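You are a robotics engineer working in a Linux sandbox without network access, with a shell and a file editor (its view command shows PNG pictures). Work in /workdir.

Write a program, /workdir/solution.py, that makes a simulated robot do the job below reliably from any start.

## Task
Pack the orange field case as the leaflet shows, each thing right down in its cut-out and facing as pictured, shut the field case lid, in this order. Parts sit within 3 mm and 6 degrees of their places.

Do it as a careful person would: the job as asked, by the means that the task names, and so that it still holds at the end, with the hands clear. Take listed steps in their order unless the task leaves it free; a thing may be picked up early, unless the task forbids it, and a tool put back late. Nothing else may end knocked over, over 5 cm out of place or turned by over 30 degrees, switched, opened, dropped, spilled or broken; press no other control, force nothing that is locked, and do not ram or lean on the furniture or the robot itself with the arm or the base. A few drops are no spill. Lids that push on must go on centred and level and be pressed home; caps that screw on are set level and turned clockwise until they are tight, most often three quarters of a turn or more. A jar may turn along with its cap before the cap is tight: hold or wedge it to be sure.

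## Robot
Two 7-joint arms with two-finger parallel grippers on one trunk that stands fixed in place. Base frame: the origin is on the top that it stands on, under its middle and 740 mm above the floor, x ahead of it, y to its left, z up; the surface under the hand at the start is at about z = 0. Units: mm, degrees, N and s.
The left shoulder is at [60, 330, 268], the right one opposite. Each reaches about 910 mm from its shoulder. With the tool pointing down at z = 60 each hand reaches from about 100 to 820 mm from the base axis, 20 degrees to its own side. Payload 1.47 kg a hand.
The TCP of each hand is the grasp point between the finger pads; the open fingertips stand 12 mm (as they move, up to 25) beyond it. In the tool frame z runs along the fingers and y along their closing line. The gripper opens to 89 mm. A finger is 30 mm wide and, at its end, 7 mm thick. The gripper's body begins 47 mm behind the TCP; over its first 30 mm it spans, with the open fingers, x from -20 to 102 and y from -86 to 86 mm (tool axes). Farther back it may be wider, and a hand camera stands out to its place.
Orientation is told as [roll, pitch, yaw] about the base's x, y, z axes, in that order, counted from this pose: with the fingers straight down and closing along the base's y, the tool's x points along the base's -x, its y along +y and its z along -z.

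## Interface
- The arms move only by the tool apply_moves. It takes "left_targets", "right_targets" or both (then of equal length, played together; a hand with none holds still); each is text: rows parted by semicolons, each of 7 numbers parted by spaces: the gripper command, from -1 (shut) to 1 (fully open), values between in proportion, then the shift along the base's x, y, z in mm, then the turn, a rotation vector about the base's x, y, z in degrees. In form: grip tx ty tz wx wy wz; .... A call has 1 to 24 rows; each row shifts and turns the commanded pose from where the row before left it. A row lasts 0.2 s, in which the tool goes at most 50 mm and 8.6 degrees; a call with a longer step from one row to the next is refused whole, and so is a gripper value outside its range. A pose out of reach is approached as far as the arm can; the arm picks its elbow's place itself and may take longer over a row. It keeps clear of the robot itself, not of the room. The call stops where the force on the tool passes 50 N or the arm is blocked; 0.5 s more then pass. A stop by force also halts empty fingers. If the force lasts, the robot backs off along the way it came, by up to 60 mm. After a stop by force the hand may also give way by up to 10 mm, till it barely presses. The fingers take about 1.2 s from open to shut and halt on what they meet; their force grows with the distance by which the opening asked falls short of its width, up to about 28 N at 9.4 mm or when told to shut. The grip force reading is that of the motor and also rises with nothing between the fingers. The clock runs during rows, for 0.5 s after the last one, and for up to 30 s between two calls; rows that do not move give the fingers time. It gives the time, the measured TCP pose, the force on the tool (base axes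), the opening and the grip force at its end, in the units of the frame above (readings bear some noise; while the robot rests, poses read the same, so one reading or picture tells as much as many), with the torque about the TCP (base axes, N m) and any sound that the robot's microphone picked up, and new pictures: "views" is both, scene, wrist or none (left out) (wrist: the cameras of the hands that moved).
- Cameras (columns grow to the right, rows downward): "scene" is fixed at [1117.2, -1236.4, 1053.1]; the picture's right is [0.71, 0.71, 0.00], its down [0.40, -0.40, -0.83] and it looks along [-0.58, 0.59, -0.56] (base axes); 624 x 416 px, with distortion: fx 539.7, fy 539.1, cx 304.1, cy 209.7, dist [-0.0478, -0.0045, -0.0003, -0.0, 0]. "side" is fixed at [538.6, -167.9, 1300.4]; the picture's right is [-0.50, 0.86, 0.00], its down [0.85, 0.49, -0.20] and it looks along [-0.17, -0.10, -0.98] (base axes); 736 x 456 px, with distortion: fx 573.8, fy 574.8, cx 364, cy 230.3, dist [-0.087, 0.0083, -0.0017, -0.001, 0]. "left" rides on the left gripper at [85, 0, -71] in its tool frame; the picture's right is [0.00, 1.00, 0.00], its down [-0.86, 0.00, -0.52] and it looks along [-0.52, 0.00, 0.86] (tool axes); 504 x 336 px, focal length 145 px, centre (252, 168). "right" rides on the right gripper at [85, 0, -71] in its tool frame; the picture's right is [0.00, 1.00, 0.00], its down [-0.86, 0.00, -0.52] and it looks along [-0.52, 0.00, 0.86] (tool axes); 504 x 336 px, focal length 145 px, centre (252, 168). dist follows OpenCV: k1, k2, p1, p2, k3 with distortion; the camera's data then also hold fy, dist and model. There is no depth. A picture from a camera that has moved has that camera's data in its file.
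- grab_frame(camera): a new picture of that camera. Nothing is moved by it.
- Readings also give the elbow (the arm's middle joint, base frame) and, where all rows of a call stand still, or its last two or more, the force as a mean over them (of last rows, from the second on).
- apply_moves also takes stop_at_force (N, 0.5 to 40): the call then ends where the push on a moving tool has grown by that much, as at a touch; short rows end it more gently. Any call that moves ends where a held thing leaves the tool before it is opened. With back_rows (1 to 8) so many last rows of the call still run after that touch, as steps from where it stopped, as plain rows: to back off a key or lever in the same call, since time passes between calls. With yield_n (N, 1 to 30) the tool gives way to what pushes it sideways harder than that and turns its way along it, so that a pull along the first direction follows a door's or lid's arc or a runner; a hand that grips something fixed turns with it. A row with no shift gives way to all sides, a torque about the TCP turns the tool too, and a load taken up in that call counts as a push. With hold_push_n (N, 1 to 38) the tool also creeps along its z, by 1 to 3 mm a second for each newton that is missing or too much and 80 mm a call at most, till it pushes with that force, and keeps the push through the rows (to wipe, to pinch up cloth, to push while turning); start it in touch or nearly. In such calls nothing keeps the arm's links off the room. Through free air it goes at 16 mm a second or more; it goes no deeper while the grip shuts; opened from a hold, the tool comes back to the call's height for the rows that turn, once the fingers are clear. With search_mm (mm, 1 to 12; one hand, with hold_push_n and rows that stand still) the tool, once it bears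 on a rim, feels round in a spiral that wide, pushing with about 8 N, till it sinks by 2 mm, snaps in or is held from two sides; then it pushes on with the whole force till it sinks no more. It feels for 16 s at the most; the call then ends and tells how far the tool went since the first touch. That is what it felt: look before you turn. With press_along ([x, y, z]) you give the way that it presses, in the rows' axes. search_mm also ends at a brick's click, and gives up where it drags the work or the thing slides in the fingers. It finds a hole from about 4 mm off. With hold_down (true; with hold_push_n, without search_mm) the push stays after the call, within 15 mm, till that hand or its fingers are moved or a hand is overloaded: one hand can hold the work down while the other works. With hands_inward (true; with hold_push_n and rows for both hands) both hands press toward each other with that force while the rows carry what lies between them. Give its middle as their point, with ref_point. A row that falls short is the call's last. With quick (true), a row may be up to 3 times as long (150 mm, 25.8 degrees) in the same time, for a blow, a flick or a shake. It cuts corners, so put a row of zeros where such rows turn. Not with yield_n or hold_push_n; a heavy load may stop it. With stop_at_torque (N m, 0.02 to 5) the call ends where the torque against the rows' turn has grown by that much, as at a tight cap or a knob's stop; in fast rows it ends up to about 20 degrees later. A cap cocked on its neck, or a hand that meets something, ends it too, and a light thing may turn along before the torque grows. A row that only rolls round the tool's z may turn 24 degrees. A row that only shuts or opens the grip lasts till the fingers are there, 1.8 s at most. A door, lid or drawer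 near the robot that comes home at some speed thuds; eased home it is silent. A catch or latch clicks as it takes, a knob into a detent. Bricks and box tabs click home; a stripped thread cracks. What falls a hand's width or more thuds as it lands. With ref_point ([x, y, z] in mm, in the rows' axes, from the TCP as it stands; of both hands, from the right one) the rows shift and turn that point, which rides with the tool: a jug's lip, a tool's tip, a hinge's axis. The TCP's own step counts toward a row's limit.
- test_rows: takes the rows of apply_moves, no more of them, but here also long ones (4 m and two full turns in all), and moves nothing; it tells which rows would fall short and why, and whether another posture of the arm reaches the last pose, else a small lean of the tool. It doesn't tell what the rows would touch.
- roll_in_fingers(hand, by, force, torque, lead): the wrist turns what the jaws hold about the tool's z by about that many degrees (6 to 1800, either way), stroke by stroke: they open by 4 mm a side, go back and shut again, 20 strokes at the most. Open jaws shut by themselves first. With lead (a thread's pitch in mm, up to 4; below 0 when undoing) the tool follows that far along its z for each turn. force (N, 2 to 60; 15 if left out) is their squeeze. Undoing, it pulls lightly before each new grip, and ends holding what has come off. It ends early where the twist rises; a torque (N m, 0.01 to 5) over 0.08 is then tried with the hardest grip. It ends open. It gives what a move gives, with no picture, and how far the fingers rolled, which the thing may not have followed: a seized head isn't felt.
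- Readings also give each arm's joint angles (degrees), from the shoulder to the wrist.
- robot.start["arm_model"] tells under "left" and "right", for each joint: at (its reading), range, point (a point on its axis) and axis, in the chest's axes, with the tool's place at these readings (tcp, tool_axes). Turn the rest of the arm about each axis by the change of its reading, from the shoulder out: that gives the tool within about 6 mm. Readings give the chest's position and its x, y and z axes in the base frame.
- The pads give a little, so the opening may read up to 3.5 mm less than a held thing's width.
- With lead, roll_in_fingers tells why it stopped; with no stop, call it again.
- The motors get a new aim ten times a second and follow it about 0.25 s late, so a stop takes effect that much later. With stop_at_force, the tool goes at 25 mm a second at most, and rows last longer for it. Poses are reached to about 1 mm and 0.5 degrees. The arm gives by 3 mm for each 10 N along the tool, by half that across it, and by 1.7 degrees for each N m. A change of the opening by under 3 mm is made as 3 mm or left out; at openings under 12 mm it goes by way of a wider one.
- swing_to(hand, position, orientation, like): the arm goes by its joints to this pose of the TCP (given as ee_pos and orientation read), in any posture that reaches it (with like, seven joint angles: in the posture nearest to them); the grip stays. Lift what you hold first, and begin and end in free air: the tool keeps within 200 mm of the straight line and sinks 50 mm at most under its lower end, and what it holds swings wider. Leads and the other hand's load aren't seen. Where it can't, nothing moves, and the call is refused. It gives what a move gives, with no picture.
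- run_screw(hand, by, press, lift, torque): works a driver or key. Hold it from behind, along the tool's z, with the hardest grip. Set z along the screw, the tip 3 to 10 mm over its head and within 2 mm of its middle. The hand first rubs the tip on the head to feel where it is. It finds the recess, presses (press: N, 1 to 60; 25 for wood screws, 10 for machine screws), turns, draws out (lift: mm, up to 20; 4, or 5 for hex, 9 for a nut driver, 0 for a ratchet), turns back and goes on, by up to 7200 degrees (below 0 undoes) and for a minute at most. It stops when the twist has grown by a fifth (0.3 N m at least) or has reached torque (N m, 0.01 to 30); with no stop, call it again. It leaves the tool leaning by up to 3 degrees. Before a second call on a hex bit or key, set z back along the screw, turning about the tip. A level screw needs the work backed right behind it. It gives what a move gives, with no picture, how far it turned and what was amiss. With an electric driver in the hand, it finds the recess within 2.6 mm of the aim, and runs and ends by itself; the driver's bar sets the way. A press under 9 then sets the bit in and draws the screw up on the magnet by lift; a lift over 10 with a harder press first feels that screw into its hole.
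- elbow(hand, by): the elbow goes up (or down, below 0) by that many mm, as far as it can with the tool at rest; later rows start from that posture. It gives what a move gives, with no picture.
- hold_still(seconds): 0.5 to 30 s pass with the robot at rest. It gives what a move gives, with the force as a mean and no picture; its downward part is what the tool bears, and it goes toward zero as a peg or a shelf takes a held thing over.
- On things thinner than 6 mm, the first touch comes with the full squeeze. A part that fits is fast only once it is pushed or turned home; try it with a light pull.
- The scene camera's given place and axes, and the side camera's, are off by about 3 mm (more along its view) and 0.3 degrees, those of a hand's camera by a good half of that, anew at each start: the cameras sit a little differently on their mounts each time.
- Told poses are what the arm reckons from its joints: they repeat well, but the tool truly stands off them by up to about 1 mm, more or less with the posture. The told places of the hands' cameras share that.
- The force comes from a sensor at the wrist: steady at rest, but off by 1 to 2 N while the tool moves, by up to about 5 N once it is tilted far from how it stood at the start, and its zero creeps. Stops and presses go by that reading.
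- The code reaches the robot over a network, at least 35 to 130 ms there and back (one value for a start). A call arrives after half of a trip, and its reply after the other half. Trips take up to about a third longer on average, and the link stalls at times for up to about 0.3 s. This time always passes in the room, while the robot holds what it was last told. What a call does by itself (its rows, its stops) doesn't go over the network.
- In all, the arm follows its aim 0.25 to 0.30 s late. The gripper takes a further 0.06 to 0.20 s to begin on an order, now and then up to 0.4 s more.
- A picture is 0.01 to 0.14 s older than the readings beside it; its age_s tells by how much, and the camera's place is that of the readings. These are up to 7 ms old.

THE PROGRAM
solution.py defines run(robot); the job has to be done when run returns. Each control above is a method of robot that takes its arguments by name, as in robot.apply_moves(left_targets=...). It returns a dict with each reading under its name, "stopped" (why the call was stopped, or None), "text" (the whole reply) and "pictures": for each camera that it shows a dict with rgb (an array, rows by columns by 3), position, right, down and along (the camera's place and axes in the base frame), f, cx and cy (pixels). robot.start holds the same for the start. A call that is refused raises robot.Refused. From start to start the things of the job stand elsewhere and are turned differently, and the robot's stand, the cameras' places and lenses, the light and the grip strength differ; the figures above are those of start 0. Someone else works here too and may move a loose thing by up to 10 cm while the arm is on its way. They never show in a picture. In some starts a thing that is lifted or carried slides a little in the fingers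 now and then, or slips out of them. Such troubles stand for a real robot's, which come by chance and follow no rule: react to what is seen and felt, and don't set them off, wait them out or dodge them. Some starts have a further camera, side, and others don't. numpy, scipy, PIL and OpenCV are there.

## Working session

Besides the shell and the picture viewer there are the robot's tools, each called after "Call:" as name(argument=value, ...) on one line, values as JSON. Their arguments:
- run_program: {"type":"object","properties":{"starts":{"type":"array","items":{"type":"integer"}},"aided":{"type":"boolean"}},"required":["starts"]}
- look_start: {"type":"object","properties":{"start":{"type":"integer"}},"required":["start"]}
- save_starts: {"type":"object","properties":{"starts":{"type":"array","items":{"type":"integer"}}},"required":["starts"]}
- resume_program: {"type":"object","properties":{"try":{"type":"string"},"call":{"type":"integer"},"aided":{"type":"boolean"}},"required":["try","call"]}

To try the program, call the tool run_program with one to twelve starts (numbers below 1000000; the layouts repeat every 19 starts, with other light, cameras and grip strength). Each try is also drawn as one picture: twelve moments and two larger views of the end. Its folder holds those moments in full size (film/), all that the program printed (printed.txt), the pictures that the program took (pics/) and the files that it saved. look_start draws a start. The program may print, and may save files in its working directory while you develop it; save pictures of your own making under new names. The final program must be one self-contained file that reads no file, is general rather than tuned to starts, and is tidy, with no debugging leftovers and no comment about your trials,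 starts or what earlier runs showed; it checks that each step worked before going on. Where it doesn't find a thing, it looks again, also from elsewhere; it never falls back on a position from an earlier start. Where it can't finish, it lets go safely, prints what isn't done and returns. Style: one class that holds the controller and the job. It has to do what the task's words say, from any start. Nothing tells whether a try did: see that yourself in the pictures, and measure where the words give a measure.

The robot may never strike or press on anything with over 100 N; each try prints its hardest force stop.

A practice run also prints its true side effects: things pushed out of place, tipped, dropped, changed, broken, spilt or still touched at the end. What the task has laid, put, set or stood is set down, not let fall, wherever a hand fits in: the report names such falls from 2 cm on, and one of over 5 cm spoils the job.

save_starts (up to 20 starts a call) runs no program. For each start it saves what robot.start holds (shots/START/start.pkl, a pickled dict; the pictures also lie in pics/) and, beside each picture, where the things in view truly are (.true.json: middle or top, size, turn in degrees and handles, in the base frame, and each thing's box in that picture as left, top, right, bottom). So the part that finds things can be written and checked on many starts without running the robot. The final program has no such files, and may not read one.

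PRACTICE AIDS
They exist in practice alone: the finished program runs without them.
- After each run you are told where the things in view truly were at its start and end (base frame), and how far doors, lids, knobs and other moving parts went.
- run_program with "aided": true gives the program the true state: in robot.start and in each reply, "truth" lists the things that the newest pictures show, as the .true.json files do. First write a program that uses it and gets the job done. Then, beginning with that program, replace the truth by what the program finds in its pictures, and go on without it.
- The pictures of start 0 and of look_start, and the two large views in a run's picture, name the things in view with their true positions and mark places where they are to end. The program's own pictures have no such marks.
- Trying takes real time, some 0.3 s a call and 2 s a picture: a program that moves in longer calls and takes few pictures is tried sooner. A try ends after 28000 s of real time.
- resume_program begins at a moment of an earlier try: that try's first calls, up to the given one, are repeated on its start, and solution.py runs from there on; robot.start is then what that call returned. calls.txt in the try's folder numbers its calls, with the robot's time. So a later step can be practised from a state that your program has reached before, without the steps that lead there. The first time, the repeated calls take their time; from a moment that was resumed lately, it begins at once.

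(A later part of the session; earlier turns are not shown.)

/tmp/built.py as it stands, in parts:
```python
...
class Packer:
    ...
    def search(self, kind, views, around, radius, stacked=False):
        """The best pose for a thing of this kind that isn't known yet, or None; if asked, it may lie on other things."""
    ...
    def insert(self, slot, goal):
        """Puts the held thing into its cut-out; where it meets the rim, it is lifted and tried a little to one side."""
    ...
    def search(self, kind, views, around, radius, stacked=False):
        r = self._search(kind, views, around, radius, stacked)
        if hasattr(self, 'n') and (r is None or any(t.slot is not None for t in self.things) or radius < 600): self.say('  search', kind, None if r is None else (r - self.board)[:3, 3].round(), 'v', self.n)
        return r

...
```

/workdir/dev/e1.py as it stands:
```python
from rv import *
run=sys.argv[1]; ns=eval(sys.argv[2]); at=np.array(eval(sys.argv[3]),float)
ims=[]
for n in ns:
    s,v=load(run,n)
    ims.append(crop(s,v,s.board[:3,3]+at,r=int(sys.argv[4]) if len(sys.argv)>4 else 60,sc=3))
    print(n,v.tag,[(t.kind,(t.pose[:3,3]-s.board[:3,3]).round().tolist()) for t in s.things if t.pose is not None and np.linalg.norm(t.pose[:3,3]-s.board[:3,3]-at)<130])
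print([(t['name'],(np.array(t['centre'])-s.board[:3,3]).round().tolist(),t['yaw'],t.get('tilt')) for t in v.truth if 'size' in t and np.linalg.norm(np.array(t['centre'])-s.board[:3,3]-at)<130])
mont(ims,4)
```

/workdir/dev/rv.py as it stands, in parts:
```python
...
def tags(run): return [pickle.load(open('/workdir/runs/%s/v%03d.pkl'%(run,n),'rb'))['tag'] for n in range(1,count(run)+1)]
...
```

```bash
cd /workdir/runs; f() { grep -E "DROP|SETBACK|inspected|GIVEN|STOP|LEFT" $1 | cut -c1-150 | awk '/inspected/ {if (prev!="D" && $0 ~ /T0 v/) next} {print; prev=($0 ~ /DROP|SETBACK/)?"D":""}' | grep -v "lost their hold"; }; for k in 37 38 39 41 42; do echo $k; f 020_start$k/log.txt; done
```

```text
37
 122 DROP drone [30.0, -77.0, 119.0] [0.0, 0.0, 90.0]
 135   inspected drone [30.0, -76.0, 70.0] [-0.0, -0.0, 1.0] TRUE-EST [-0.9, 0.4, -0.0] y90.0 T0 v 22
 205 DROP pack [1.0, -169.0, 118.0] [-25.0, -13.0, -177.0]
 212   inspected pack [-18.0, -181.0, 27.0] [-0.0, 0.0, 1.0] TRUE-EST [-1.0, -0.1, 0.5] y96.0 T0 v 33
 394   inspected pack [12.0, -180.0, 27.0] [-0.0, 0.0, 1.0] TRUE-EST [-0.6, 0.0, 0.5] y90.0 T0 v 56
 409 SETBACK the fingers met something on their way to the pack v 57 [13.04, -180.07, 70.3] 31.3 [0.8, 0.2, 0.5]
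 420   inspected pack [12.0, -181.0, 27.0] [-0.0, 0.0, 1.0] TRUE-EST [-0.5, 0.3, 0.5] y90.0 T0 v 60
 494 DROP hub [95.0, -59.0, 160.0] [-28.0, -22.0, 96.0]
 513   inspected hub [82.0, -52.0, 62.0] [0.0, 1.0, 0.0] TRUE-EST [0.1, -0.4, 1.0] y-94.0 T93 v 73
 578   inspected hub [26.0, -279.0, 57.0] [-1.0, 0.0, -0.0] TRUE-EST [-1.0, -0.7, 0.0] y-47.0 T90 v 76
 648 SETBACK the hub is no longer where it was v 80 [25.64, -279.97, 102.5] 34.0 [0.4, 0.0, 0.0]
 663   inspected hub [25.0, -280.0, 27.0] [0.0, 0.0, 1.0] TRUE-EST [-1.1, -0.1, -0.0] y-135.0 T0 v 83
 759 DROP green box [30.0, 95.0, 155.0] [-0.0, -0.0, -90.0]
 773   inspected green box [30.0, 86.0, 70.0] [-0.0, -0.09, 1.0] TRUE-EST [-2.9, -0.5, 0.4] y84.0 T0 v 94
 853 DROP purple box [-39.0, 77.0, 114.0] [0.0, 0.0, -90.0]
 872   inspected purple box [-40.0, 78.0, 60.0] [-0.0, 0.03, 1.0] TRUE-EST [-1.1, -2.8, -10.0] y-90.0 T0 v 105
 967 DROP camera [35.0, 184.0, 120.0] [16.0, -14.0, -115.0]
1001   inspected camera [-3.0, 200.0, 23.0] [0.0, 1.0, 0.0] TRUE-EST [-1.9, 0.3, -0.0] y49.0 T90 v 125
1130 DROP checker [14.0, 274.0, 91.0] [-0.0, 0.0, -90.0]
1146   inspected checker [11.0, 276.0, 27.0] [0.0, 0.0, 1.0] TRUE-EST [-0.6, -0.1, -0.0] y80.0 T0 v 139
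1196   inspected red pot [121.0, 421.0, 14.0] [-1.0, -0.02, -0.0] TRUE-EST [-1.2, -0.2, -0.0] y-176.0 T90 v 145
1196 LEFT red pot True
1250   inspected red pot [25.0, 230.0, 23.0] [-0.99, 0.11, -0.0] TRUE-EST [-0.0, -0.8, 0.0] y-135.0 T90 v 147
1287 DROP red pot [28.0, 238.0, 85.0] [11.0, 44.0, 178.0]
1302   inspected red pot [26.0, 242.0, 28.0] [0.0, 0.0, 1.0] TRUE-EST [-0.7, -0.6, 0.0] y165.0 T0 v 151
1382 DROP teal pot [42.0, 245.0, 99.0] [11.0, -7.0, -118.0]
1395   inspected teal pot [12.0, 221.0, 23.0] [-1.0, 0.0, -0.0] TRUE-EST [-0.7, -0.2, -0.0] y127.0 T90 v 162
1437   inspected teal pot [-75.0, 281.0, 23.0] [0.52, 0.86, 0.0] TRUE-EST [-0.3, -1.3, -0.0] y45.0 T90 v 165
1580 DROP pink pot [114.0, 252.0, 95.0] [20.0, 24.0, -144.0]
1596   inspected pink pot [88.0, 275.0, 23.0] [-1.0, 0.04, 0.0] TRUE-EST [-0.1, -0.3, -0.0] y-139.0 T90 v 182
38
 126 DROP drone [24.0, -108.0, 125.0] [19.0, 30.0, 95.0]
 135   inspected drone [12.0, -131.0, 70.0] [0.0, 0.0, 1.0] TRUE-EST [-0.1, -0.3, 2.0] y114.0 T1 v 21
 325 DROP pack [2.0, -37.0, 162.0] [-28.0, -27.0, -174.0]
 346   inspected pack [-2.0, -49.0, 70.0] [-0.16, 0.98, 0.11] TRUE-EST [-0.4, -0.0, -2.2] y0.0 T93 v 48
 393   inspected pack [-5.0, -52.0, 69.0] [-0.21, 0.98, 0.05] TRUE-EST [0.4, 0.5, -0.4] y0.0 T92 v 52
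 587 DROP hub [83.0, -118.0, 120.0] [-3.0, -32.0, -118.0]
 603   inspected hub [166.0, -186.0, 16.0] [0.14, -0.99, -0.0] TRUE-EST [-0.1, -0.8, -0.4] y161.0 T87 v 74
 654   inspected hub [75.0, -331.0, 57.0] [1.0, -0.0, 0.0] TRUE-EST [-0.0, -0.8, -0.0] y133.0 T90 v 77
 800 DROP green box [33.0, 186.0, 156.0] [6.0, -5.0, -90.0]
 819   inspected green box [64.0, 184.0, 45.0] [-0.52, 0.86, -0.02] TRUE-EST [-0.1, 0.2, -0.2] y91.0 T90 v 92
 874   inspected green box [-24.0, -330.0, 61.0] [1.0, 0.0, 0.0] TRUE-EST [-0.1, -1.7, -0.0] y-84.0 T90 v 95
1025 DROP purple box [-48.0, 280.0, 119.0] [5.0, 30.0, -89.0]
1039   inspected purple box [-41.0, 310.0, 28.0] [0.0, 0.0, 1.0] TRUE-EST [0.8, -0.6, 0.5] y90.0 T0 v 109
1088   inspected camera [163.0, 324.0, 25.0] [0.25, 0.02, 0.97] TRUE-EST [1.1, -0.1, 0.0] y9.0 T13 v 115
1178 DROP checker [90.0, 121.0, 111.0] [0.0, 1.0, -93.0]
1192   inspected checker [95.0, 112.0, 69.0] [-0.0, 0.0, 1.0] TRUE-EST [1.9, -0.6, 2.0] y59.0 T4 v 128
1272 DROP red pot [72.0, 44.0, 116.0] [-20.0, 9.0, 178.0]
1283   inspected red pot [70.0, 48.0, 70.0] [-0.0, 0.0, 1.0] TRUE-EST [0.9, -1.1, -0.0] y-51.0 T0 v 139
1323 LEFT teal pot True
1405 DROP teal pot [72.0, 224.0, 115.0] [0.0, -0.0, -113.0]
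1422   inspected teal pot [44.0, 235.0, 23.0] [-1.0, -0.05, -0.0] TRUE-EST [0.9, 0.4, -0.0] y-117.0 T90 v 153
1553 DROP pink pot [139.0, 151.0, 117.0] [0.0, 0.0, -158.0]
1643 SETBACK the pink pot is not to be found v 194 [-60.26, 269.9, 149.1] 88.4 [-0.6, -0.4, 0.2]
1730 GIVEN UP pink pot v 222
1730 SETBACK test over v 222 [-59.76, 269.8, 150.5] 88.4 [-0.6, -0.1, -0.3]
39
  90   inspected drone [-102.0, -404.0, 27.0] [-0.11, 0.01, 0.99] TRUE-EST [-0.3, 0.1, 0.1] y106.0 T7 v 16
 119 DROP drone [-7.0, -77.0, 102.0] [0.0, 0.0, 91.0]
 130   inspected drone [-6.0, -72.0, 70.0] [-0.0, 0.0, 1.0] TRUE-EST [-1.1, -0.3, -0.0] y89.0 T0 v 21
 290 DROP pack [14.0, -258.0, 158.0] [15.0, 15.0, -178.0]
 314   inspected pack [33.0, -231.0, 19.0] [-0.0, -1.0, -0.0] TRUE-EST [-0.5, -0.7, 0.5] y-62.0 T90 v 45
 355   inspected pack [44.0, -231.0, 19.0] [-0.0, -1.0, 0.0] TRUE-EST [-0.2, -0.9, 0.5] y39.0 T90 v 49
 415   inspected pack [77.0, -229.0, 46.0] [1.0, 0.0, 0.0] TRUE-EST [-0.4, -1.1, -0.0] y-135.0 T90 v 53
 508 DROP pack [16.0, -88.0, 155.0] [-0.0, -0.0, -180.0]
 517   inspected pack [22.0, -87.0, 61.0] [-0.0, 1.0, -0.0] TRUE-EST [-0.0, -1.3, 0.5] y-138.0 T90 v 62
 530 SETBACK the pack is no longer where it was v 63 [24.83, -135.0, 102.8] 85.6 [-0.3, 0.0, -0.1]
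 554   inspected pack [23.0, -89.0, 68.0] [-0.02, 0.97, 0.26] TRUE-EST [-1.7, 0.4, -6.5] y-138.0 T90 v 68
 564 SETBACK the pack is no longer where it was v 69 [26.33, -125.7, 121.3] 85.6 [0.5, -0.6, -0.1]
 590   inspected pack [22.0, -88.0, 64.0] [-0.05, 0.99, 0.12] TRUE-EST [-0.1, -0.3, -2.8] y-138.0 T90 v 74
 803   inspected hub [164.0, -380.0, 11.0] [-0.0, 1.0, 0.0] TRUE-EST [-0.7, -0.5, -0.0] y-84.0 T90 v 95
 860   inspected hub [24.0, -279.0, 57.0] [1.0, 0.0, 0.0] TRUE-EST [-0.1, -0.4, 0.0] y26.0 T90 v 98
1014 DROP green box [29.0, 187.0, 115.0] [0.0, -0.0, -174.0]
1027   inspected green box [47.0, 218.0, 44.0] [-0.32, 0.26, -0.91] TRUE-EST [-5.1, -0.1, -0.4] y-3.0 T105 v 112
1052 SETBACK the fingers did not close on the green box as they should v 113 [93.53, 215.0, 79.3] 30.0 [0.4, -0.1, -0.1]
1090   inspected green box [19.0, 215.0, 40.0] [0.29, -0.92, -0.27] TRUE-EST [-0.4, -0.1, 0.2] y4.0 T104 v 125
1145   inspected green box [22.0, -280.0, 61.0] [-1.0, 0.0, 0.0] TRUE-EST [-0.8, -0.8, -0.0] y178.0 T90 v 128
1286 DROP purple box [30.0, 100.0, 116.0] [0.0, 0.0, -103.0]
1300   inspected purple box [31.0, 98.0, 70.0] [-0.0, 0.0, 1.0] TRUE-EST [-0.2, -0.3, 1.5] y78.0 T1 v 142
1348   inspected camera [139.0, 425.0, 14.0] [-0.0, 1.0, 0.0] TRUE-EST [-0.2, -1.2, -0.0] y-27.0 T90 v 148
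1348 LEFT camera True
1406   inspected camera [22.0, 281.0, 23.0] [-0.0, 1.0, 0.0] TRUE-EST [1.6, -0.1, 0.0] y-90.0 T90 v 150
1559   inspected red pot [159.0, 180.0, 14.0] [-1.0, -0.06, -0.0] TRUE-EST [-0.6, -0.6, -0.0] y90.0 T90 v 165
1584 DROP red pot [98.0, 287.0, 80.0] [0.0, 0.0, 147.0]
1596   inspected red pot [97.0, 288.0, 23.0] [0.88, 0.47, -0.0] TRUE-EST [0.4, -0.2, -0.0] y58.0 T90 v 169
1721 DROP teal pot [44.0, 139.0, 123.0] [-25.0, -30.0, -89.0]
1739   inspected teal pot [50.0, 95.0, 65.0] [-0.15, 0.99, 0.0] TRUE-EST [-0.8, 0.3, -0.0] y65.0 T90 v 184
1776   inspected teal pot [41.0, 184.0, 23.0] [-0.55, -0.83, -0.0] TRUE-EST [0.9, -1.7, -0.0] y6.0 T90 v 189
1776 LEFT teal pot False
1816 DROP pink pot [29.0, -241.0, 121.0] [0.0, -20.0, 139.0]
1831   inspected teal pot [41.0, 184.0, 23.0] [0.1, 1.0, -0.0] TRUE-EST [0.4, -1.9, -0.0] y6.0 T90 v 196
1932   inspected teal pot [34.0, 268.0, 28.0] [0.0, -0.0, 1.0] TRUE-EST [-0.0, -0.9, -0.0] y59.0 T0 v 206
41
 124 DROP drone [-23.0, -275.0, 106.0] [0.0, 0.0, 90.0]
 138   inspected drone [-13.0, -275.0, 62.0] [0.0, -0.01, 1.0] TRUE-EST [0.8, 0.6, 0.9] y87.0 T0 v 21
 278   inspected pack [10.0, -206.0, 27.0] [-0.0, -0.0, 1.0] TRUE-EST [0.8, 0.5, 0.5] y90.0 T0 v 41
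 403 DROP pack [1.0, -114.0, 157.0] [12.0, -19.0, 178.0]
 423   inspected pack [6.0, -108.0, 79.0] [-0.01, -0.99, -0.11] TRUE-EST [-1.5, -3.3, -4.9] y91.0 T67 v 60
 437 SETBACK the pack is no longer where it was v 61 [5.66, -152.55, 128.2] 85.8 [0.2, 0.1, -0.6]
 458   inspected pack [7.0, -105.0, 78.0] [0.09, -0.99, -0.04] TRUE-EST [-2.5, -6.8, -4.5] y91.0 T67 v 65
 475 SETBACK the pack is no longer where it was v 66 [-11.14, -68.15, 129.0] 85.8 [0.1, -0.8, 0.2]
 501   inspected pack [4.0, -108.0, 77.0] [0.15, 0.96, 0.24] TRUE-EST [0.3, -3.2, -3.1] y91.0 T67 v 71
 594   inspected pack [-20.0, -270.0, 27.0] [0.0, -0.0, 1.0] TRUE-EST [0.8, 0.9, 0.5] y49.0 T0 v 79
 748 DROP green box [30.0, 94.0, 154.0] [-0.0, -0.0, -90.0]
 764   inspected green box [32.0, 95.0, 71.0] [-0.02, 0.09, 1.0] TRUE-EST [-1.1, 1.0, 0.1] y87.0 T1 v 96
 854 DROP purple box [-38.0, 126.0, 118.0] [-1.0, 27.0, -92.0]
 876   inspected purple box [-27.0, 124.0, 70.0] [0.0, -0.0, 1.0] TRUE-EST [-0.1, 1.3, 1.5] y-40.0 T2 v 107
 931   inspected camera [158.0, 286.0, 25.0] [-0.24, 0.09, 0.97] TRUE-EST [-0.0, 1.1, 0.8] y-154.0 T14 v 113
 961 DROP camera [138.0, 222.0, 121.0] [21.0, -21.0, -97.0]
1058   inspected camera [-232.0, -202.0, 108.0] [-0.39, 0.82, 0.42] TRUE-EST [476.4, 463.8, -827.0] y-178.0 T0 v 140
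1058 LEFT camera False
1058 SETBACK the camera can not be grasped v 140 [-193.04, -315.55, 149.5] 88.8 [0.0, -0.4, 0.3]
1102   STOP stopped in row 6 (right hand): the arm was blocked (forearm on something outside); the commanded pose is now the measured one [296.0, -452
1102 SETBACK the way was blocked v 142 [-123.84, -201.35, 226.9] 88.8 [-0.1, -0.2, 0.2]
1141   STOP stopped in row 6 (right hand): the arm was blocked (forearm on something outside); the commanded pose is now the measured one [296.0, -451
1141 GIVEN UP camera v 144
1230 DROP red pot [42.0, 368.0, 120.0] [20.0, 13.0, -132.0]
1250   inspected red pot [58.0, 348.0, 23.0] [0.91, 0.42, -0.0] TRUE-EST [-0.0, 1.4, -0.0] y47.0 T90 v 158
1378 DROP teal pot [30.0, 198.0, 116.0] [0.0, -0.0, -101.0]
1392   inspected teal pot [37.0, 193.0, 28.0] [0.0, -0.0, 1.0] TRUE-EST [0.2, 1.4, -0.0] y108.0 T0 v 172
1438   inspected pink pot [87.0, 418.0, 14.0] [-0.48, 0.88, -0.0] TRUE-EST [-0.8, 2.1, -0.0] y-3.0 T90 v 178
1486   inspected pink pot [27.0, 280.0, 23.0] [-0.55, 0.83, -0.0] TRUE-EST [0.5, 0.9, -0.0] y-90.0 T90 v 181
1575 SETBACK test over v 188 [65.96, 119.35, 123.4] 33.7 [-0.2, 0.3, -0.2]
42
 132 DROP drone [12.0, -76.0, 119.0] [0.0, 0.0, 90.0]
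 145   inspected drone [12.0, -75.0, 70.0] [-0.0, -0.0, 1.0] TRUE-EST [-0.3, -0.4, -0.0] y94.0 T0 v 22
 223 DROP pack [17.0, -161.0, 104.0] [0.0, 0.0, -174.0]
 230   inspected pack [28.0, -193.0, 19.0] [-0.0, 1.0, -0.0] TRUE-EST [-0.8, -0.7, 0.5] y-103.0 T90 v 33
 306 DROP pack [82.0, -204.0, 116.0] [0.0, -18.0, -131.0]
 314   inspected pack [69.0, -220.0, 27.0] [-0.0, 0.0, 1.0] TRUE-EST [-0.5, -0.9, 0.5] y139.0 T0 v 41
 374   inspected pack [-74.0, -231.0, 19.0] [-0.0, 1.0, 0.0] TRUE-EST [0.0, -0.8, 0.5] y132.0 T90 v 47
 471 DROP pack [16.0, -116.0, 157.0] [-20.0, 5.0, 180.0]
 487   inspected pack [12.0, -81.0, 63.0] [-0.04, 0.95, -0.3] TRUE-EST [-0.3, 0.6, -2.4] y147.0 T90 v 57
 504 SETBACK the pack is no longer where it was v 58 [36.12, -129.27, 102.5] 86.0 [-1.8, 0.5, 1.7]
 528   inspected pack [12.0, -81.0, 61.0] [0.0, -1.0, 0.0] TRUE-EST [-0.0, -0.2, 0.5] y147.0 T90 v 63
 632   inspected pack [79.0, -469.0, 9.0] [0.0, -1.0, -0.0] TRUE-EST [-2.0, -1.4, 0.5] y45.0 T90 v 72
 896 DROP green box [30.0, 264.0, 154.0] [0.0, 0.0, -89.0]
 910   inspected green box [31.0, 264.0, 28.0] [-0.0, -0.0, 1.0] TRUE-EST [-0.0, 0.3, 0.5] y91.0 T0 v 98
1001 DROP purple box [-33.0, 68.0, 114.0] [15.0, -15.0, -92.0]
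1023   inspected purple box [-26.0, 61.0, 70.0] [0.0, -0.0, 1.0] TRUE-EST [-0.4, -0.4, 0.5] y96.0 T0 v 109
1109   inspected camera [150.0, 231.0, 27.0] [-0.31, -0.11, 0.94] TRUE-EST [0.8, 0.2, 0.1] y159.0 T18 v 124
1138 DROP camera [68.0, 130.0, 119.0] [-13.0, -7.0, -148.0]
1174   inspected camera [47.0, 106.0, 65.0] [0.0, 1.0, 0.0] TRUE-EST [0.6, -0.9, -0.0] y-167.0 T90 v 133
1378 DROP red pot [116.0, 177.0, 116.0] [-0.0, -0.0, -180.0]
1391   inspected red pot [116.0, 178.0, 28.0] [0.0, -0.0, 1.0] TRUE-EST [0.2, -0.3, -0.0] y-138.0 T0 v 153
1471 DROP teal pot [62.0, 155.0, 106.0] [9.0, 6.0, -102.0]
1488   inspected teal pot [67.0, 178.0, 23.0] [0.21, 0.98, 0.0] TRUE-EST [-0.4, -0.5, -0.0] y84.0 T90 v 165
1538   inspected teal pot [25.0, 231.0, 23.0] [-0.03, 1.0, -0.0] TRUE-EST [0.5, -0.9, 0.0] y-136.0 T90 v 168
1685 DROP pink pot [79.0, 203.0, 100.0] [0.0, -0.0, -116.0]
1702   inspected pink pot [99.0, 182.0, 23.0] [-0.99, -0.1, 0.0] TRUE-EST [-0.2, 0.3, -0.0] y-133.0 T90 v 185
1757   inspected pink pot [24.0, 280.0, 23.0] [-1.0, 0.07, -0.0] TRUE-EST [-0.3, -0.1, 0.0] y45.0 T90 v 188
```

```bash
cd /workdir/dev; export OMP_NUM_THREADS=1 OPENBLAS_NUM_THREADS=1; python e1.py 020_start50 "[20,21,34,35,42,43,50,51]" "(25,-108,75)" 75
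```

```text
20 look_at [('drone', [23.0, -89.0, 105.0])]
21 look_at [('drone', [23.0, -89.0, 105.0])]
34 look_at [('drone', [16.0, -108.0, 75.0])]
35 look_at [('drone', [16.0, -108.0, 75.0])]
42 look_at [('drone', [18.0, -107.0, 80.0])]
43 look_at [('drone', [18.0, -107.0, 80.0])]
50 look_at [('drone', [44.0, -112.0, 77.0])]
51 look_at [('drone', [44.0, -112.0, 77.0])]
[('folded travel drone', [42.0, -110.0, 71.0], 87.0, 1), ('orange field case', [13.0, 0.0, 31.0], 90.0, 0)]
```

View /tmp/a.png

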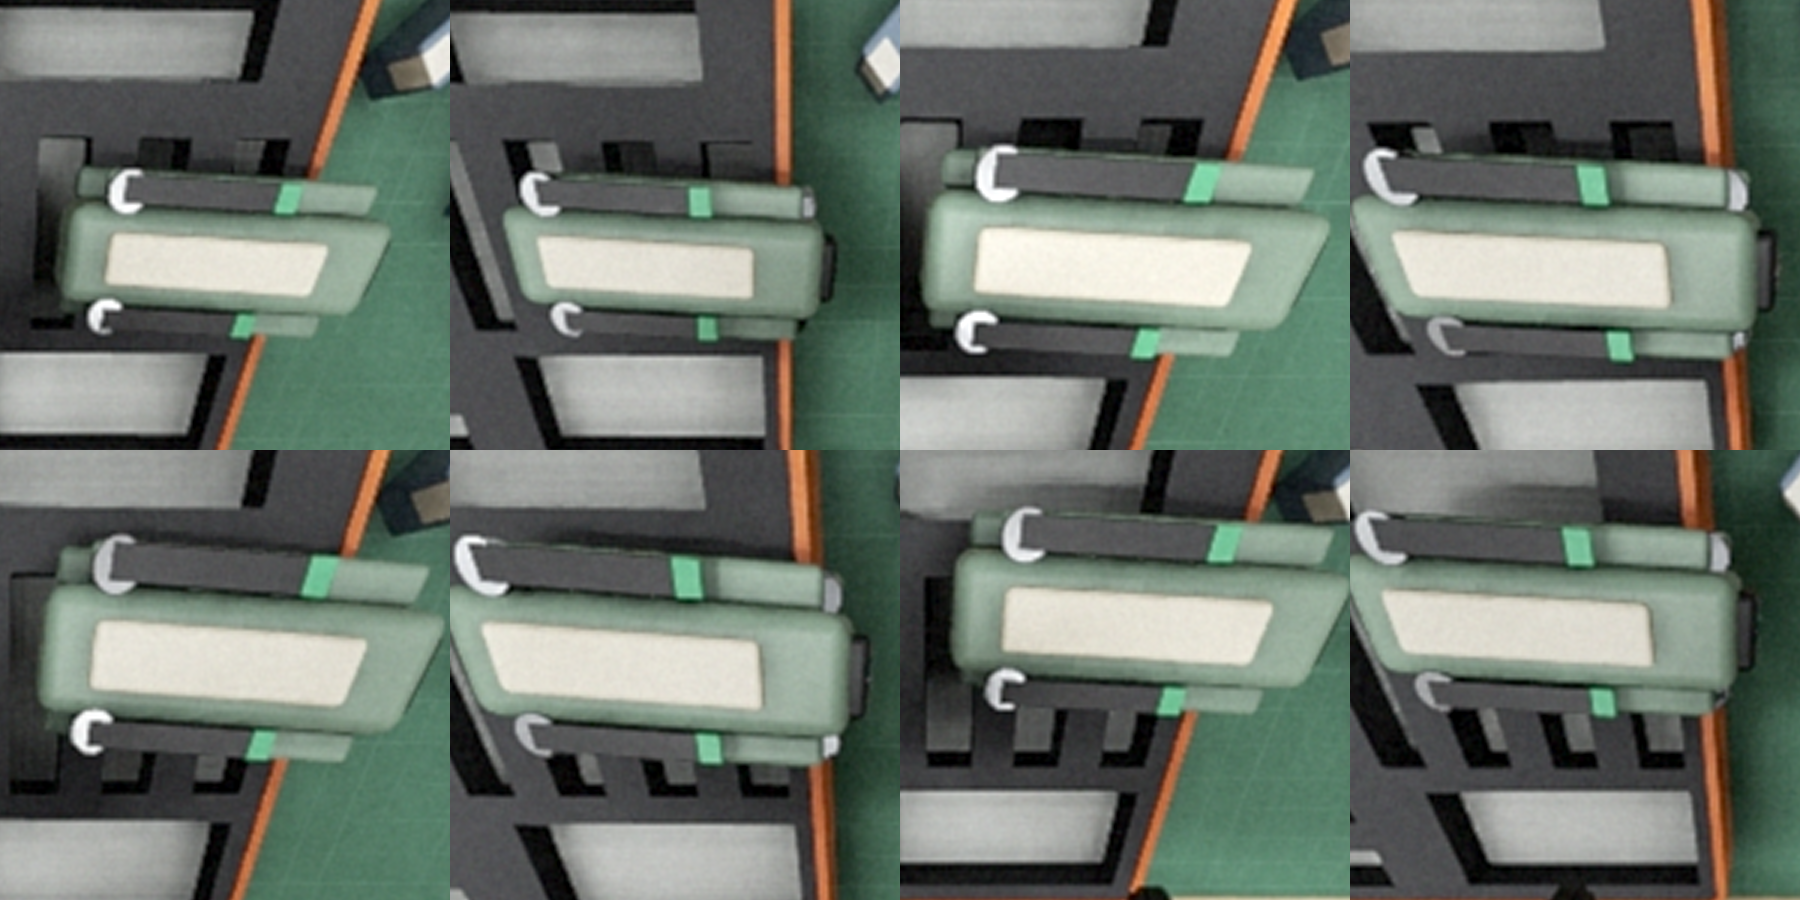

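```bash
cd /workdir/dev; export OMP_NUM_THREADS=1 OPENBLAS_NUM_THREADS=1; cp -r ../src ../src_v6; cat > m2.py <<'E'
from rv import *
import re,os
out=[]
for run in sorted(os.listdir('/workdir/runs')):
    if run[:3] not in sys.argv[1:]: continue
    T=tags(run); floor=0
    for l in open('/workdir/runs/%s/log.txt'%run):
        m=re.search(r'measure (.*?) \[False, False\].* v (\d+)',l)
        if m: floor=int(m[2])
        m=re.search(r'inspected (.*?) (\[.*?\]).*TRUE-EST (\[.*?\]) y\S+ T(\d+) v (\d+)',l)
        if not m: continue
        n=int(m[5]); ns=[]
        while T[n-1]=='look_at' and len(ns)<4 and n>floor: ns.insert(0,n); n-=1
        floor=int(m[5])
        at=np.array(eval(m[2])); e=np.array(eval(m[3]))
        plain=int(m[4])==0 and at[2]<32 and np.linalg.norm(e)<3
        if len(ns)>=2 and np.linalg.norm(e)<100 and not plain: out.append((run,ns,m[1],at))
pickle.dump(out,open('/tmp/inst2.pkl','wb')); print(len(out))
E
python m2.py 020; ls /tmp/inst.pkl; sed -i 's#^I=pickle.load(open(.*#import os\nI=pickle.load(open("/tmp/inst%s.pkl"%os.environ.get("SET",""),"rb"))#' m1.py; time SET=2 python m1.py | cut -c1-170
```

```text
127
/tmp/inst.pkl
3 0_start37 green box T 0 [27.0, 86.0, 70.0] yy err [2.2, 0.1, -0.4] 5 0 [0.81, 2419.5, 1.06, 0.0, 1.06] []
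12 0_start38 pack T 93 [-3.0, -49.0, 68.0] yn err [2.8, -0.8, 9.8] 30  [0.89, 2691.07, 0.19, 0.0, 0.0] []
13 0_start38 pack T 92 [-5.0, -51.0, 69.0] yy err [-0.1, -0.8, 0.4] -5  [0.97, 2008.12, 0.41, 0.0, 0.29] []
16 0_start38 green box T 90 [64.0, 184.0, 45.0] yn err [0.3, -0.6, 1.0] -6  [0.97, 3506.4, 0.06, 0.0, 0.0] []
18 0_start38 camera T 13 [164.0, 324.0, 25.0] yy err [-0.8, -0.1, -0.0] 2 0 [0.79, 1272.92, 1.12, 0.0, 1.12] []
19 0_start38 checker T 4 [97.0, 112.0, 71.0] yy err [-1.5, 0.4, -2.0] -4 0 [0.8, 1442.63, 0.84, 1.0, 0.84] []
22 0_start39 drone T 7 [-102.0, -404.0, 27.0] yy err [0.4, -0.5, -0.4] -1 0 [0.74, 4668.85, 0.32, 0.0, 0.65] []
24 0_start39 pack T 90 [33.0, -232.0, 19.0] yn err [0.3, 0.1, -0.5] 0  [0.97, 2407.6, 0.17, 1.0, 0.0] []
27 0_start39 pack T 90 [22.0, -89.0, 61.0] yn err [-0.3, 0.9, -0.5] 0  [1.0, 2460.3, 0.04, 1.0, 0.0] []
28 0_start39 pack T 90 [22.0, -89.0, 61.0] yn err [1.5, -1.3, 6.2] -14  [0.94, 2111.66, 0.15, 0.0, -0.04] []
29 0_start39 pack T 90 [22.0, -89.0, 61.0] yy err [-0.1, -0.3, 2.8] -7  [0.97, 2219.41, 0.28, 0.0, 0.17] []
32 0_start39 green box T 105 [42.0, 217.0, 44.0] yy err [1.7, -0.3, -2.3] -7  [0.87, 3306.01, 0.45, 0.0, 0.0] []
33 0_start39 green box T 104 [19.0, 214.0, 40.0] yy err [0.2, -1.2, -0.6] -4  [0.89, 2619.37, 0.22, 0.0, 0.0] []
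44 0_start41 pack T 67 [5.0, -111.0, 74.0] yy err [0.5, 2.2, 1.4] 17  [0.96, 2446.68, 0.25, 0.0, 0.25] []
45 0_start41 pack T 67 [5.0, -111.0, 74.0] yy err [2.8, 7.7, 4.2] 25  [0.91, 1996.57, 0.24, 0.0, -0.05] []
46 0_start41 pack T 67 [5.0, -111.0, 74.0] yn err [0.1, 4.0, 2.3] 8  [0.92, 2084.72, 0.03, 0.0, -0.06] []
47 0_start41 green box T 1 [31.0, 96.0, 71.0] yy err [1.8, -0.5, -0.1] 4 0 [0.86, 2434.0, 0.99, 0.0, 0.99] []
49 0_start41 camera T 14 [158.0, 288.0, 26.0] yy err [0.6, -0.5, -0.8] 1 -1 [0.83, 1268.56, 1.1, 0.0, 1.1] []
56 0_start42 pack T 0 [15.0, -127.0, 49.0] yn err [-2.6, 45.7, 14.1] 107 25 [0.96, 2491.91, 0.05, 0.0, 0.0] []
57 0_start42 pack T 90 [12.0, -81.0, 61.0] yn err [0.3, -1.3, 4.1] 20  [0.93, 2260.0, 0.09, 0.0, 0.0] []
58 0_start42 pack T 90 [77.0, -471.0, 10.0] yy err [2.1, 1.6, -0.5] 0  [0.93, 2046.54, 0.57, 1.0, 0.31] []
60 0_start42 camera T 18 [151.0, 231.0, 27.0] yy err [-0.7, 0.1, -0.1] 1 0 [0.84, 1247.81, 1.09, 0.0, 1.09] []
64 0_start42 pink pot T 90 [99.0, 182.0, 23.0] yn err [0.3, -0.2, 0.0] 0  [1.0, 890.28, 0.14, 1.0, 0.0] []
66 0_start43 drone T 1 [42.0, -118.0, 71.0] yy err [1.5, -0.1, 2.7] 6 1 [0.8, 4614.56, 0.22, 0.0, 0.47] []
67 0_start43 drone T 1 [55.0, -120.0, 71.0] yy err [2.4, -1.7, 5.5] 6 1 [0.8, 4681.72, 0.26, 0.0, 0.41] []
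69 0_start43 drone T 1 [59.0, -118.0, 71.0] yy err [3.4, 0.2, 7.5] 8 -1 [0.78, 4616.99, 0.24, 0.0, 0.42] []
70 0_start43 drone T 1 [59.0, -118.0, 71.0] yy err [3.4, -2.6, 7.0] 6 1 [0.78, 4553.49, 0.21, 0.0, 0.4] []
71 0_start43 drone T 1 [59.0, -118.0, 71.0] yy err [3.5, 2.9, 7.3] 6 -1 [0.78, 4607.41, 0.21, 0.0, 0.45] []
74 0_start43 green box T 96 [165.0, -322.0, 16.0] yy err [-15.5, 5.7, 9.0] 74  [0.78, 1591.73, 0.6, 0.0, 0.0] []
75 0_start43 green box T 96 [165.0, -322.0, 16.0] yn err [-0.4, 0.5, -1.1] -5  [0.93, 3788.48, 0.19, 0.0, 0.0] []
77 0_start43 purple box T 6 [-56.0, 157.0, 70.0] yy err [0.7, -0.9, 1.1] 0 0 [0.93, 2019.13, 0.99, 0.0, 0.99] []
82 0_start45 drone T 31 [-21.0, -193.0, 58.0] yy err [-0.3, 1.3, 4.0] -12 1 [0.77, 4386.73, 0.28, 0.0, 0.64] []
83 0_start45 drone T 31 [-21.0, -193.0, 58.0] yy err [-0.4, 1.1, 4.6] -13 1 [0.77, 4417.2, 0.26, 0.0, 0.66] []
84 0_start45 drone T 31 [-21.0, -193.0, 58.0] yy err [-0.5, 1.0, 4.5] -13 1 [0.77, 4423.63, 0.25, 0.0, 0.64] []
85 0_start45 drone T 31 [-21.0, -193.0, 58.0] yy err [-0.2, 0.6, 3.9] -12 1 [0.77, 4376.07, 0.34, 0.0, 0.67] []
87 0_start45 pack T 90 [5.0, -277.0, 18.0] yn err [2.1, -1.7, 43.1] -55  [0.78, 1095.35, 0.0, 0.0, 0.0] []
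88 0_start45 pack T 90 [5.0, -277.0, 18.0] yy err [8.0, -7.1, 49.9] 7  [0.7, 2185.24, 0.32, 0.0, 0.0] []
89 0_start45 pack T 90 [5.0, -277.0, 18.0] yn err [-2.4, -3.2, 50.0] -8  [0.66, 1909.55, 0.0, 0.0, 0.0] []
90 0_start45 pack T 90 [5.0, -277.0, 18.0] yn err [-1.9, -14.5, 23.8] 6  [0.77, 2040.17, 0.09, 0.0, 0.0] []
91 0_start45 pack T 0 [5.0, -307.0, 26.0] yy err [2.2, 7.1, 23.4] 100 68 [0.76, 2170.76, 0.23, 0.0, 0.0] []
92 0_start45 pack T 0 [5.0, -307.0, 26.0] yn err [1.1, 16.4, 17.8] 97 21 [0.76, 2183.92, 0.0, 0.0, 0.0] []
93 0_start45 pack T 90 [5.0, -277.0, 18.0] yy err [5.7, -10.6, 22.4] 2  [0.78, 2165.71, 0.37, 0.0, 0.0] []
94 0_start45 pack T 0 [5.0, -307.0, 26.0] yn err [10.2, 12.2, 16.0] 103 59 [0.85, 2064.65, 0.14, 0.0, 0.0] []
95 0_start45 pack T 0 [5.0, -307.0, 26.0] yy err [-1.1, 14.9, 22.5] 113 -179 [0.72, 1964.07, 0.23, 0.0, 0.0] []
96 0_start45 pack T 90 [5.0, -277.0, 18.0] yn err [2.1, -24.6, 33.0] -1  [0.8, 2273.31, 0.09, 0.0, 0.0] []
97 0_start45 pack T 0 [5.0, -307.0, 26.0] yn err [-1.8, 13.5, 13.5] 93 15 [0.78, 1868.59, 0.0, 0.0, 0.0] []
98 0_start45 pack T 0 [5.0, -307.0, 26.0] yn err [8.8, 7.5, 24.0] 109 75 [0.78, 2317.31, 0.14, 0.0, 0.0] []
99 0_start45 pack T 0 [5.0, -307.0, 26.0] yn err [15.4, 15.2, 20.3] 107 86 [0.81, 2171.54, 0.04, 0.0, -0.07] []
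100 0_start45 pack T 0 [5.0, -307.0, 26.0] yy err [-22.6, 10.4, 70.4] 99 95 [0.66, 1966.03, 0.28, 0.0, 0.0] []
101 0_start45 pack T 0 [5.0, -307.0, 26.0] yn err [-0.4, 6.4, 23.4] 105 -104 [0.76, 1973.73, 0.18, 0.0, -0.04] []
102 0_start45 pack T 0 [5.0, -307.0, 26.0] yn err [1.5, 9.4, 18.5] 92 63 [0.8, 2192.14, 0.04, 0.0, -0.17] []
103 0_start45 pack T 0 [5.0, -307.0, 26.0] yn err [0.4, 5.7, 21.8] 92 -118 [0.78, 2006.62, 0.13, 0.0, -0.04] []
104 0_start45 pack T 0 [5.0, -307.0, 26.0] yn err [0.2, 8.3, 19.4] 94 -115 [0.79, 1992.6, 0.0, 0.0, -0.16] []
105 0_start45 pack T 0 [5.0, -307.0, 26.0] yn err [-2.8, 12.0, 14.3] 98 18 [0.76, 1839.86, 0.0, 0.0, 0.0] []
106 0_start45 pack T 0 [5.0, -307.0, 26.0] yy err [1.0, 5.7, 24.1] 102 71 [0.75, 1972.37, 0.35, 0.0, 0.0] []
107 0_start45 pack T 0 [5.0, -307.0, 26.0] yy err [1.4, 21.2, 2.8] 80 2 [0.87, 2084.46, 0.4, 0.0, 0.4] []
108 0_start45 pack T 0 [5.0, -307.0, 26.0] yn err [2.1, 24.3, 0.1] 86 -3 [0.94, 2092.8, 0.04, 0.0, 0.02] []
109 0_start45 pack T 180 [-74.0, 470.0, 18.0] yn err [-0.3, -2.2, -0.5] 0  [0.85, 1163.3, 0.2, 1.0, 0.0] []
112 0_start45 hub T 9 [160.0, -234.0, 24.0] yy err [0.3, 0.6, -0.4] -1 0 [0.95, 2058.72, 1.0, 0.0, 1.0] []
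113 0_start45 camera T 12 [162.0, 269.0, 25.0] yy err [-0.8, -0.3, 0.4] 1 0 [0.83, 1279.99, 1.08, 0.0, 1.08] []
114 0_start45 red pot T 90 [60.0, 145.0, 23.0] yy err [0.4, -0.4, 4.7] 2  [0.97, 948.95, 0.22, 0.0, 0.0] []
115 0_start50 drone T 1 [13.0, -109.0, 71.0] yy err [1.7, 0.8, 1.5] 5 1 [0.78, 4603.85, 0.23, 0.0, 0.58] []
116 0_start50 drone T 1 [15.0, -108.0, 71.0] yy err [2.6, 3.1, 6.6] 5 0 [0.77, 4624.32, 0.26, 0.0, 0.4] []
117 0_start50 drone T 1 [15.0, -108.0, 71.0] yy err [2.7, -1.8, 6.8] 5 1 [0.76, 4577.12, 0.27, 0.0, 0.42] []
118 0_start50 drone T 1 [29.0, -109.0, 71.0] yy err [2.6, 2.6, 7.8] 8 0 [0.78, 4659.88, 0.2, 0.0, 0.38] []
119 0_start50 drone T 1 [42.0, -110.0, 71.0] yy err [2.6, 3.5, 6.2] 7 1 [0.77, 4688.75, 0.22, 0.0, 0.4] []
121 0_start50 drone T 26 [-31.0, -98.0, 70.0] yy err [1.4, 0.5, 0.1] -6 0 [0.79, 4256.9, 0.38, 0.0, 1.09] []
127 [ 1.51 24.48 50.81] 2.7171528283066637
real	2m55.247s
user	5m37.336s
sys	0m7.221s
```

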